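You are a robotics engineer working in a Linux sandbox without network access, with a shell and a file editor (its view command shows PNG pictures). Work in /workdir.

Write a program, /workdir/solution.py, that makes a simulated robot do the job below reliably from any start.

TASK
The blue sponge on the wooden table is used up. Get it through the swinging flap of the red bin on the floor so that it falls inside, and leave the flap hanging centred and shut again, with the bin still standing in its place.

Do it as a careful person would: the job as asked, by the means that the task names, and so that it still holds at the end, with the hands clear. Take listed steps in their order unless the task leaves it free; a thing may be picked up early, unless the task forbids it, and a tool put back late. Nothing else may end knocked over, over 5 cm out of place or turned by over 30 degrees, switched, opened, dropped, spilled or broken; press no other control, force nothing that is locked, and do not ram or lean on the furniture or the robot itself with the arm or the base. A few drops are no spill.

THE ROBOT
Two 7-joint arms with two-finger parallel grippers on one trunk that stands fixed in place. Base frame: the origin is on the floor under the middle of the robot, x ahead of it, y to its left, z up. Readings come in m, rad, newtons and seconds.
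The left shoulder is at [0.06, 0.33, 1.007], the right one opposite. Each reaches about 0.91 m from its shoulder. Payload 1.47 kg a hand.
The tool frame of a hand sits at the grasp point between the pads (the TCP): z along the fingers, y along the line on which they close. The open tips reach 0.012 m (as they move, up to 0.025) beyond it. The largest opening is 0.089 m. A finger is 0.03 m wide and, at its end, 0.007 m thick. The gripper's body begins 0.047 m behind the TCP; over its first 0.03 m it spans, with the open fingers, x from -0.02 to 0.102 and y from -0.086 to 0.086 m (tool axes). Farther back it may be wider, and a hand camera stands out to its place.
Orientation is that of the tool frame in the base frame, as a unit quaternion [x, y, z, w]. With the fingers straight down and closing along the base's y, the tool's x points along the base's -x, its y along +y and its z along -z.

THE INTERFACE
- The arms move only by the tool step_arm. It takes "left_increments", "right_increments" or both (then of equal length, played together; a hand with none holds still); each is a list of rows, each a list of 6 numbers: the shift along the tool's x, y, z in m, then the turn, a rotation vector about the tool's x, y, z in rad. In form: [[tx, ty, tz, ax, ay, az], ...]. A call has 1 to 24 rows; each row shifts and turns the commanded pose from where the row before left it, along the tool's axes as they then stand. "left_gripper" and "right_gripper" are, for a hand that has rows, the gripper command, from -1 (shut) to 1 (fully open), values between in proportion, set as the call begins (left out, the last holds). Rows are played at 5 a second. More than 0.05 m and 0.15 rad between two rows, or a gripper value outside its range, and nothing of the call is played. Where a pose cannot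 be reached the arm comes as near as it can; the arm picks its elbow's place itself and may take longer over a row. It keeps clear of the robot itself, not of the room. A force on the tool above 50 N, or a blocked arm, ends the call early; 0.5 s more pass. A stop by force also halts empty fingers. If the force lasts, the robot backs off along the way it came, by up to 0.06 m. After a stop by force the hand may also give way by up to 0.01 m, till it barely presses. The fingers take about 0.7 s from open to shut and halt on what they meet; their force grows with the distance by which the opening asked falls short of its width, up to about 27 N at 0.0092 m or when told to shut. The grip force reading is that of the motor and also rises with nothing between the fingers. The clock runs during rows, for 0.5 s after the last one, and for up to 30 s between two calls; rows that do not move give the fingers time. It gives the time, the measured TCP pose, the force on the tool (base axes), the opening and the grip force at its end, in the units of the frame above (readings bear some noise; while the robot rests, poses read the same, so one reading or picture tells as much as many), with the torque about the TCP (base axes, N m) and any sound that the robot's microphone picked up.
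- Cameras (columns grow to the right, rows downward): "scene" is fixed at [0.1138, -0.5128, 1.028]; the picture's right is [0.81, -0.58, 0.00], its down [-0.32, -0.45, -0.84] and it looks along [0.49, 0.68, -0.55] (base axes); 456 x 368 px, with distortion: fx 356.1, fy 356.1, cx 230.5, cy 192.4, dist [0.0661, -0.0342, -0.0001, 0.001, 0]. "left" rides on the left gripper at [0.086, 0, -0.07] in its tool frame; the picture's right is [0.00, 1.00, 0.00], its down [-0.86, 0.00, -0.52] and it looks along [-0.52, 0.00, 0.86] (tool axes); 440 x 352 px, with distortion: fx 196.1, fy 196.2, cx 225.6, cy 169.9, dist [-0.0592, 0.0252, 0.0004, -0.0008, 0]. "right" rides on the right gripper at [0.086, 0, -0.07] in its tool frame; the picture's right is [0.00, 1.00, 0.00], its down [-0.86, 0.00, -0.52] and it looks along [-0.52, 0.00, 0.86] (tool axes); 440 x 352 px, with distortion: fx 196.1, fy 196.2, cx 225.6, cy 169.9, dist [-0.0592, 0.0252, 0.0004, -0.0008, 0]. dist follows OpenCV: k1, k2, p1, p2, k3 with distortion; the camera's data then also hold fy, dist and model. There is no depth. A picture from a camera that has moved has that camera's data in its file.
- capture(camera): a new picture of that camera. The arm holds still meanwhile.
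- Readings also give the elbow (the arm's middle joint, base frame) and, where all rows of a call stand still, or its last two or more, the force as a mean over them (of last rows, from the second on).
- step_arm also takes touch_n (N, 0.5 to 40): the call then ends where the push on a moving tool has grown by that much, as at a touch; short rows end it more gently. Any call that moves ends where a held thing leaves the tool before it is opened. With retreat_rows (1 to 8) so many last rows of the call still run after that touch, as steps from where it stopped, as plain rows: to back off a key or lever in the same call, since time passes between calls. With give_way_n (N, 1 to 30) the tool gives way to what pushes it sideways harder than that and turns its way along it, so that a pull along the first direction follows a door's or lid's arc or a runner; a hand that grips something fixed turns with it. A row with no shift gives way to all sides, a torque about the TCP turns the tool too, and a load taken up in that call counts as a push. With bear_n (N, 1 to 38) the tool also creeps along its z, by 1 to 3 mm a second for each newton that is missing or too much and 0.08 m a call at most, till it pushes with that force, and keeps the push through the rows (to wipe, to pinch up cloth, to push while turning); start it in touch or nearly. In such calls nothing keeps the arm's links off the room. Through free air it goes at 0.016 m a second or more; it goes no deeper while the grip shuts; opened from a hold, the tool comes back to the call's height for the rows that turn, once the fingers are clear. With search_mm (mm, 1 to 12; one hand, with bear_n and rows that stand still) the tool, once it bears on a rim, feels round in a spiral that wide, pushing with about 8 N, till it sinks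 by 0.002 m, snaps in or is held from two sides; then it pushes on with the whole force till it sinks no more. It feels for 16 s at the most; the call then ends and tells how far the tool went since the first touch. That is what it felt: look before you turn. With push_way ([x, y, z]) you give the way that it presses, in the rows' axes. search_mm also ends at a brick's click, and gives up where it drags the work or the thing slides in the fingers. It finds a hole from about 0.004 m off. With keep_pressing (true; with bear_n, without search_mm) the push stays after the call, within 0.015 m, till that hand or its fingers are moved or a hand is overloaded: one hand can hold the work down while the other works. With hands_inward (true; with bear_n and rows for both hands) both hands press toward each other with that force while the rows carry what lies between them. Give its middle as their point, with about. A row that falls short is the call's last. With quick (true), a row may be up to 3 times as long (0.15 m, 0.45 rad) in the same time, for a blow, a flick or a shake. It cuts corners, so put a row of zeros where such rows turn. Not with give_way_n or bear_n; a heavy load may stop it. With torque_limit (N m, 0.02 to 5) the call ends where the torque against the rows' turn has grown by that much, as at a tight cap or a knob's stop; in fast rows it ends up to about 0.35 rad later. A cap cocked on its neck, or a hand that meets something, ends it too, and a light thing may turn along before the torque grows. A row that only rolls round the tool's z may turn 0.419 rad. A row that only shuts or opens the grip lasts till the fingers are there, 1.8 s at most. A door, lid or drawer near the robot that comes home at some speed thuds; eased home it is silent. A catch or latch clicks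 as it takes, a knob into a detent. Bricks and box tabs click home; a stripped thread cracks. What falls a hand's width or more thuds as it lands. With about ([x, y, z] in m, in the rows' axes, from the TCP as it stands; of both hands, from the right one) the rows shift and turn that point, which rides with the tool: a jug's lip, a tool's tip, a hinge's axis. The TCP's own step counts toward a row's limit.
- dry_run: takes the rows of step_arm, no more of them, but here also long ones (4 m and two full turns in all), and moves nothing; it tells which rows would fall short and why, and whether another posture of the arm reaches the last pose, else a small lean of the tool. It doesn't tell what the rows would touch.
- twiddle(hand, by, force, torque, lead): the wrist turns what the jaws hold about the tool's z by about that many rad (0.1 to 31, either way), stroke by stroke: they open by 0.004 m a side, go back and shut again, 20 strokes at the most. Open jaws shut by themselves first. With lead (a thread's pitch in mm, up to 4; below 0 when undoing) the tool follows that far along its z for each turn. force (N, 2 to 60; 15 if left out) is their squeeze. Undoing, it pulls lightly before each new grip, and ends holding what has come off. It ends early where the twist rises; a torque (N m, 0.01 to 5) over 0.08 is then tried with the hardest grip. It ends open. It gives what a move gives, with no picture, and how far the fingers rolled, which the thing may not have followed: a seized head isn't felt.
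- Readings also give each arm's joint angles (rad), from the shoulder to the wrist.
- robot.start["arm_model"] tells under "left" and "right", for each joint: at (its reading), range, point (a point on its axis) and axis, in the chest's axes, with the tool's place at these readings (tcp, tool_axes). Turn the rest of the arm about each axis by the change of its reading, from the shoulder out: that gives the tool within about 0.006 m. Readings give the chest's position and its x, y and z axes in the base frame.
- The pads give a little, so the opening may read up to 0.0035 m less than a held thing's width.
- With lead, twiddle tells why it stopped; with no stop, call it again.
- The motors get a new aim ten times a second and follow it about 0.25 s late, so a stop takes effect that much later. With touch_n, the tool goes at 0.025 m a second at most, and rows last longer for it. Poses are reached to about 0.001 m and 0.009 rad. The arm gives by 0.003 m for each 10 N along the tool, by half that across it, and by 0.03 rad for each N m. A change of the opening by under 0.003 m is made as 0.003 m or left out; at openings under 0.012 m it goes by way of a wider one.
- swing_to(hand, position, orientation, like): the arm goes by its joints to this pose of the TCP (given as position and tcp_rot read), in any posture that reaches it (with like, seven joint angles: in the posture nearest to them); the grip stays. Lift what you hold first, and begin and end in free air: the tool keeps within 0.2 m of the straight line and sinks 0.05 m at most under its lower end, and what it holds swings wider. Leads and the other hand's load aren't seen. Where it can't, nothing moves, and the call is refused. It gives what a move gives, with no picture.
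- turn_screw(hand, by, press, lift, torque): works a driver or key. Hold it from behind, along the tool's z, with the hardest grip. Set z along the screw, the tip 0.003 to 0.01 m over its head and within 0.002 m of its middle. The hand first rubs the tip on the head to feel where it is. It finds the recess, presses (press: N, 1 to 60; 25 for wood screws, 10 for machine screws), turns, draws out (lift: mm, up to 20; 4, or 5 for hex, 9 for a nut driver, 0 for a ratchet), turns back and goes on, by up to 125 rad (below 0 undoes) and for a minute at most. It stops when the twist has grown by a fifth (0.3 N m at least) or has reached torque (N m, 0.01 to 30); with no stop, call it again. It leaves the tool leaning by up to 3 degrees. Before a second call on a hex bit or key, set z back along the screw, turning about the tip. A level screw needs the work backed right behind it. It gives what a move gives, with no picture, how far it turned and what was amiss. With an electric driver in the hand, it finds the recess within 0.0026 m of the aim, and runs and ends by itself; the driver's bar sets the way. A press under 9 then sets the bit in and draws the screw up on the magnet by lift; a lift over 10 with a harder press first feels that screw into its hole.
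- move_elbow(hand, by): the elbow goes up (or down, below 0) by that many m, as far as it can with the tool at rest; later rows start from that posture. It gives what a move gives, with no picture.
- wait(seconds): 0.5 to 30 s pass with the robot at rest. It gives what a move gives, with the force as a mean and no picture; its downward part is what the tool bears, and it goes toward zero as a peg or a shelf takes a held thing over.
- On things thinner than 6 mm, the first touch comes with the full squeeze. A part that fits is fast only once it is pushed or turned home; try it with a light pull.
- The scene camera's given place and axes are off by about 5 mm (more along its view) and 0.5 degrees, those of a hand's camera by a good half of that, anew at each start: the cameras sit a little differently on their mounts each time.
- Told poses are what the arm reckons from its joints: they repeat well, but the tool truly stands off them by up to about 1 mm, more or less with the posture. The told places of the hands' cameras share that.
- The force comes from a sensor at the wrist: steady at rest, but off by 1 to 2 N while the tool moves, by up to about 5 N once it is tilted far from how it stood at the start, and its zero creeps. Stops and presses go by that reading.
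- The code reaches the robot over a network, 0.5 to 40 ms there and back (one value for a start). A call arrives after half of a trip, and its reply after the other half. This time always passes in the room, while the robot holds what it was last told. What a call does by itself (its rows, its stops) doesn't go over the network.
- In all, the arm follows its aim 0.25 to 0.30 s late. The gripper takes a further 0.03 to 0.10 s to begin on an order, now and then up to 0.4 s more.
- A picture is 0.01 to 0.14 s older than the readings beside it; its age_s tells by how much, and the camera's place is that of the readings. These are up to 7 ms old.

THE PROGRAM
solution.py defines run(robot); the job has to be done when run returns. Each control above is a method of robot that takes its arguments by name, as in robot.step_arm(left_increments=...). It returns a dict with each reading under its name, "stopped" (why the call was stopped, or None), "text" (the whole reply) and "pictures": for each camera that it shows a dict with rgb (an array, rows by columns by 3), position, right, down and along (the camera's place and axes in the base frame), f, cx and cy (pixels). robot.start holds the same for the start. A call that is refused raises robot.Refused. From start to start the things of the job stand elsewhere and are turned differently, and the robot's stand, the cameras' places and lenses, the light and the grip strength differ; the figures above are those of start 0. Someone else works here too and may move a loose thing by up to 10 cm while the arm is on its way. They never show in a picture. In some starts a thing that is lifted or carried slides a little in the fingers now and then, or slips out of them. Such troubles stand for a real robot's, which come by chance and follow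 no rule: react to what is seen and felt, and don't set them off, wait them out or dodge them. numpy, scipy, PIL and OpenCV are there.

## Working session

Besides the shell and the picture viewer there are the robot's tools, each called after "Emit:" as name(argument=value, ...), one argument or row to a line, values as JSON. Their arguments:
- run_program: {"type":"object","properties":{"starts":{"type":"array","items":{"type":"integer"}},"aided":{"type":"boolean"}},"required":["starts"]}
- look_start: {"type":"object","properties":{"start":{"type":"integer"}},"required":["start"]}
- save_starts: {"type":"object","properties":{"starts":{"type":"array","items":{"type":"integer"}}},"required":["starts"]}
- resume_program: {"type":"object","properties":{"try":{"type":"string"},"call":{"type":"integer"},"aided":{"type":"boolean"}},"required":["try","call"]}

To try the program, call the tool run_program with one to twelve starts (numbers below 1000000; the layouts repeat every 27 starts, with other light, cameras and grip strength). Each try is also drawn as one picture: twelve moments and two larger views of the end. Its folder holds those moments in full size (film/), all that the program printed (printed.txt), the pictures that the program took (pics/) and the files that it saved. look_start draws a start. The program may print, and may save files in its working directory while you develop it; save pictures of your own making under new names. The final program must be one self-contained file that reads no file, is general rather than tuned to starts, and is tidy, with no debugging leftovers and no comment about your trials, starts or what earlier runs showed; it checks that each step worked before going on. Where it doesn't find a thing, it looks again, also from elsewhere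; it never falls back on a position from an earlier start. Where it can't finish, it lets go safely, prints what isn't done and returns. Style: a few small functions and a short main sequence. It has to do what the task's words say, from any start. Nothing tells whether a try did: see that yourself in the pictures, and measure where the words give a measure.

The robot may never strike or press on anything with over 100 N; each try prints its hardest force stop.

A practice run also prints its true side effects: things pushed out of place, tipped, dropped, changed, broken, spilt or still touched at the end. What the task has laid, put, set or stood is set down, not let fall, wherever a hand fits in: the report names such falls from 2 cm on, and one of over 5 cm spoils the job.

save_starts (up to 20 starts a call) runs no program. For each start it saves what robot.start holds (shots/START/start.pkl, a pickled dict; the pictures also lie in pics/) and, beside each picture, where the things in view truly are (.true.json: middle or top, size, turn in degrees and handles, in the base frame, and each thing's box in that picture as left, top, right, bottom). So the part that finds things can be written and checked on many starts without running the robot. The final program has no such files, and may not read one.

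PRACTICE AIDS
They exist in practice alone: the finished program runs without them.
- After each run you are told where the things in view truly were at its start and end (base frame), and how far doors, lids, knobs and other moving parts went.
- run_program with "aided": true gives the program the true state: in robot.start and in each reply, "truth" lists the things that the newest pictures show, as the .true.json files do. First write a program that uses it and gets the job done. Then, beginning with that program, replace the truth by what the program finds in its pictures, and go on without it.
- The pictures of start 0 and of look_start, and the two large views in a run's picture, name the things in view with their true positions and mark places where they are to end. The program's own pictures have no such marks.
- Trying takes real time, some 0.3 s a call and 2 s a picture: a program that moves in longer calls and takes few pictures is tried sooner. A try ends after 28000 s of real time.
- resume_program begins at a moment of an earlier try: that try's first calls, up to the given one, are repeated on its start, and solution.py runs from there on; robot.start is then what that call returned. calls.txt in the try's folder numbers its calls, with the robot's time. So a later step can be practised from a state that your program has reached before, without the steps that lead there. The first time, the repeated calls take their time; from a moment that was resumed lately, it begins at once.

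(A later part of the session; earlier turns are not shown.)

View /workdir/dev/v.png

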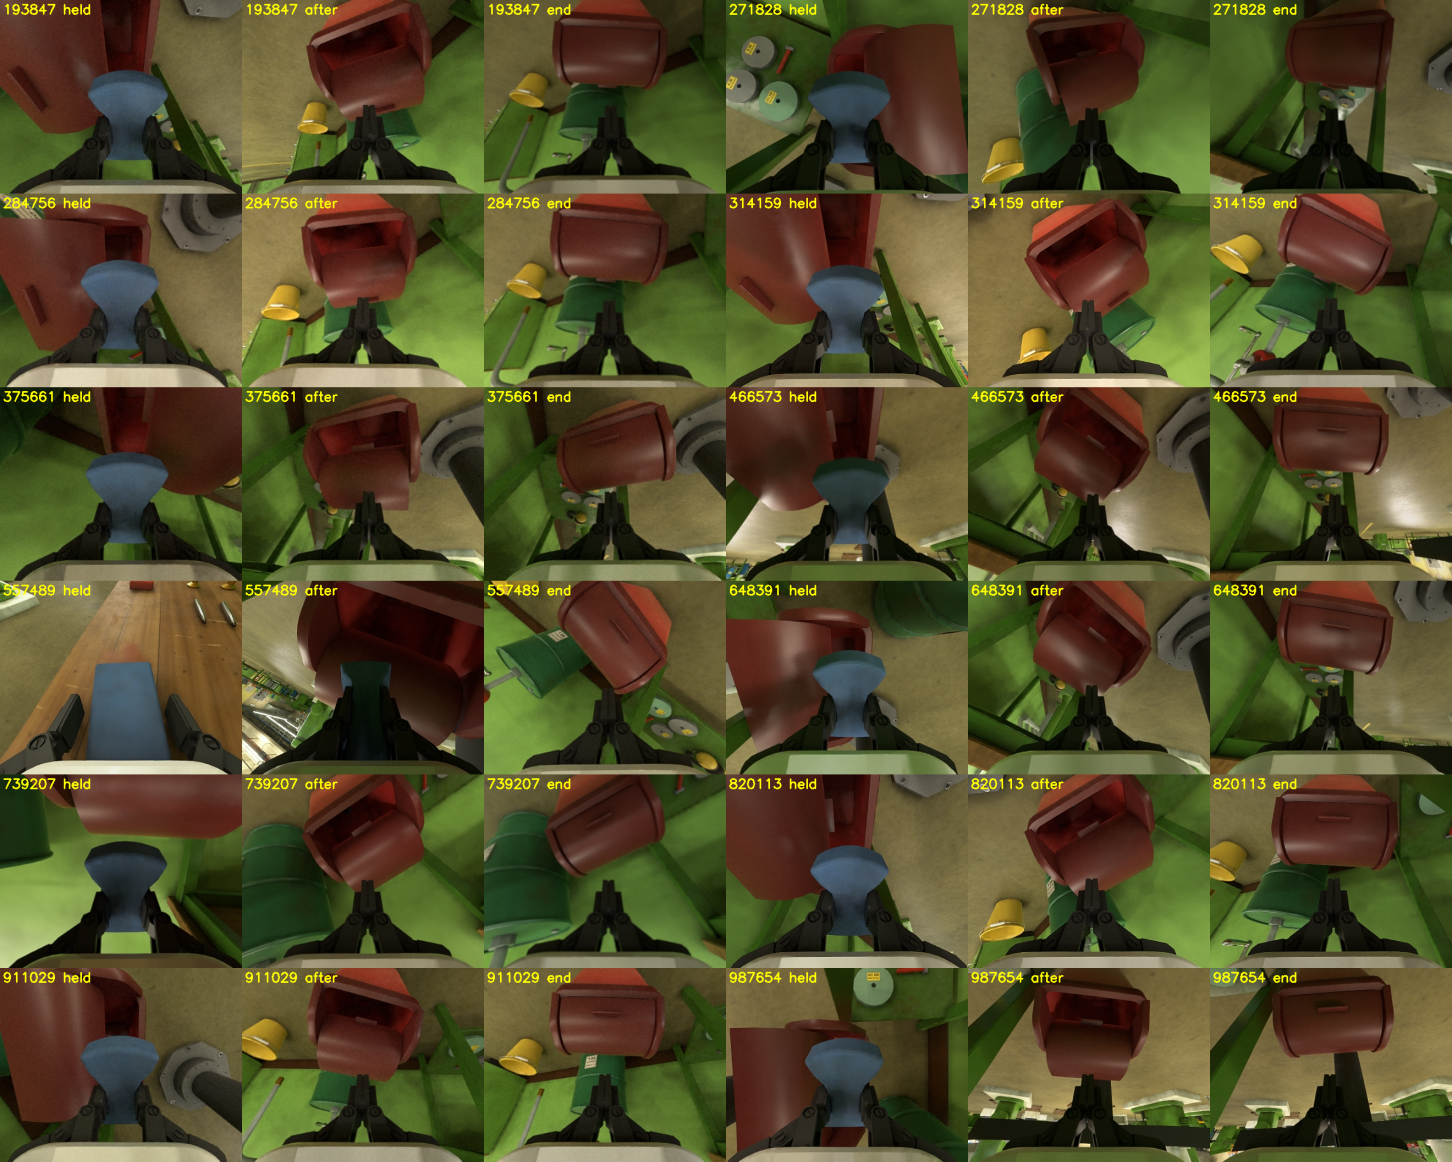

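View /workdir/dev/v1.png

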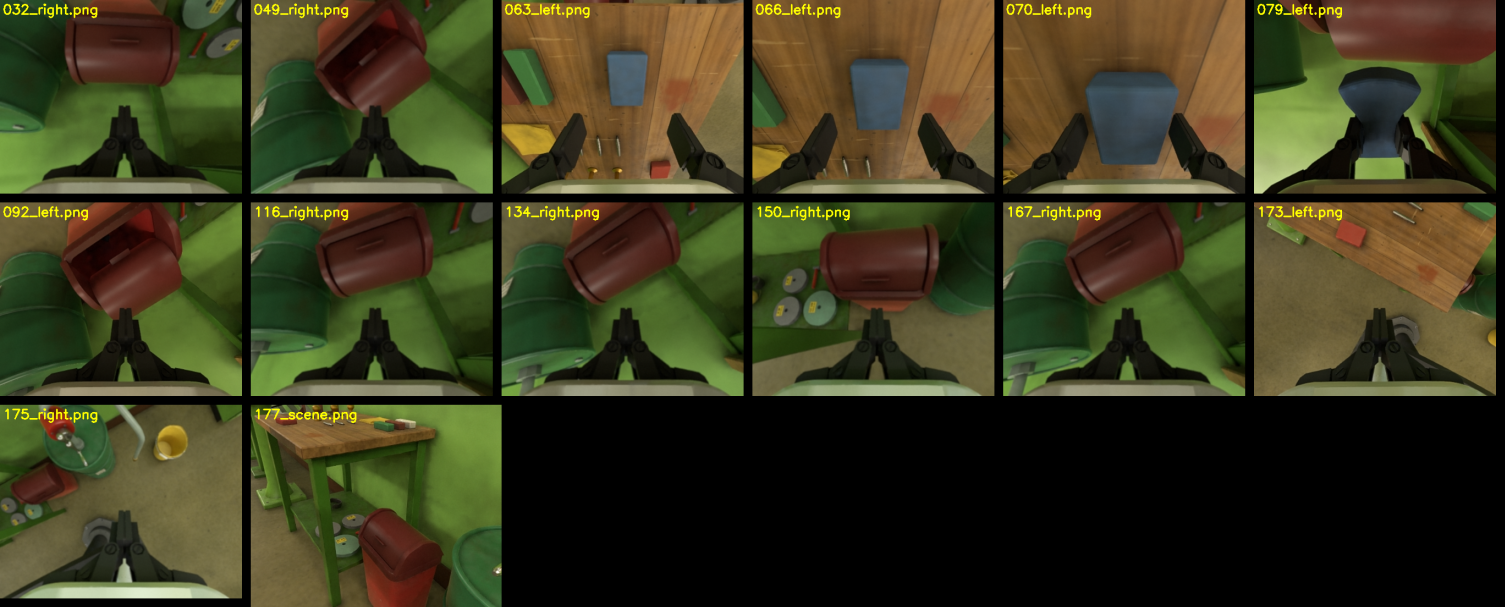

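```bash
cd /workdir; cmp solution.py runs/032_start271828/solution.py && cmp solution.py runs/030_start81007/solution.py && echo "identical to the tested file"; rm -rf __pycache__; grep -n "^import\|^from" solution.py; grep -c "truth\|pickle\|DEBUG" solution.py; tail -15 solution.py
```

```text
identical to the tested file
6:from collections import namedtuple
7:from contextlib import contextmanager
8:from itertools import product
10:import cv2
11:import numpy as np
12:from scipy.interpolate import interp1d
13:from scipy.ndimage import map_coordinates
14:from scipy.spatial import cKDTree
15:from scipy.spatial.transform import Rotation
0


def run(robot):
    body = Body(robot)
    with reporting("Nothing is done"):
        sponge = see_sponge(survey(body), body.room.table) or find_sponge(body)
        wide, body.working_hand = choose_side(body.room, sponge)
        look_at_bin(body)
        with reporting("The sponge is not delivered"):
            throw_away(body, sponge, wide)
        with reporting("The flap is not shut"):
            clear_gap(body)
            swing_flap(body, 0, slack=np.radians(1.5), leeway=np.radians(3))
            with reporting("The sponge is not known to be in the bin"):
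                check_floor(body)
```

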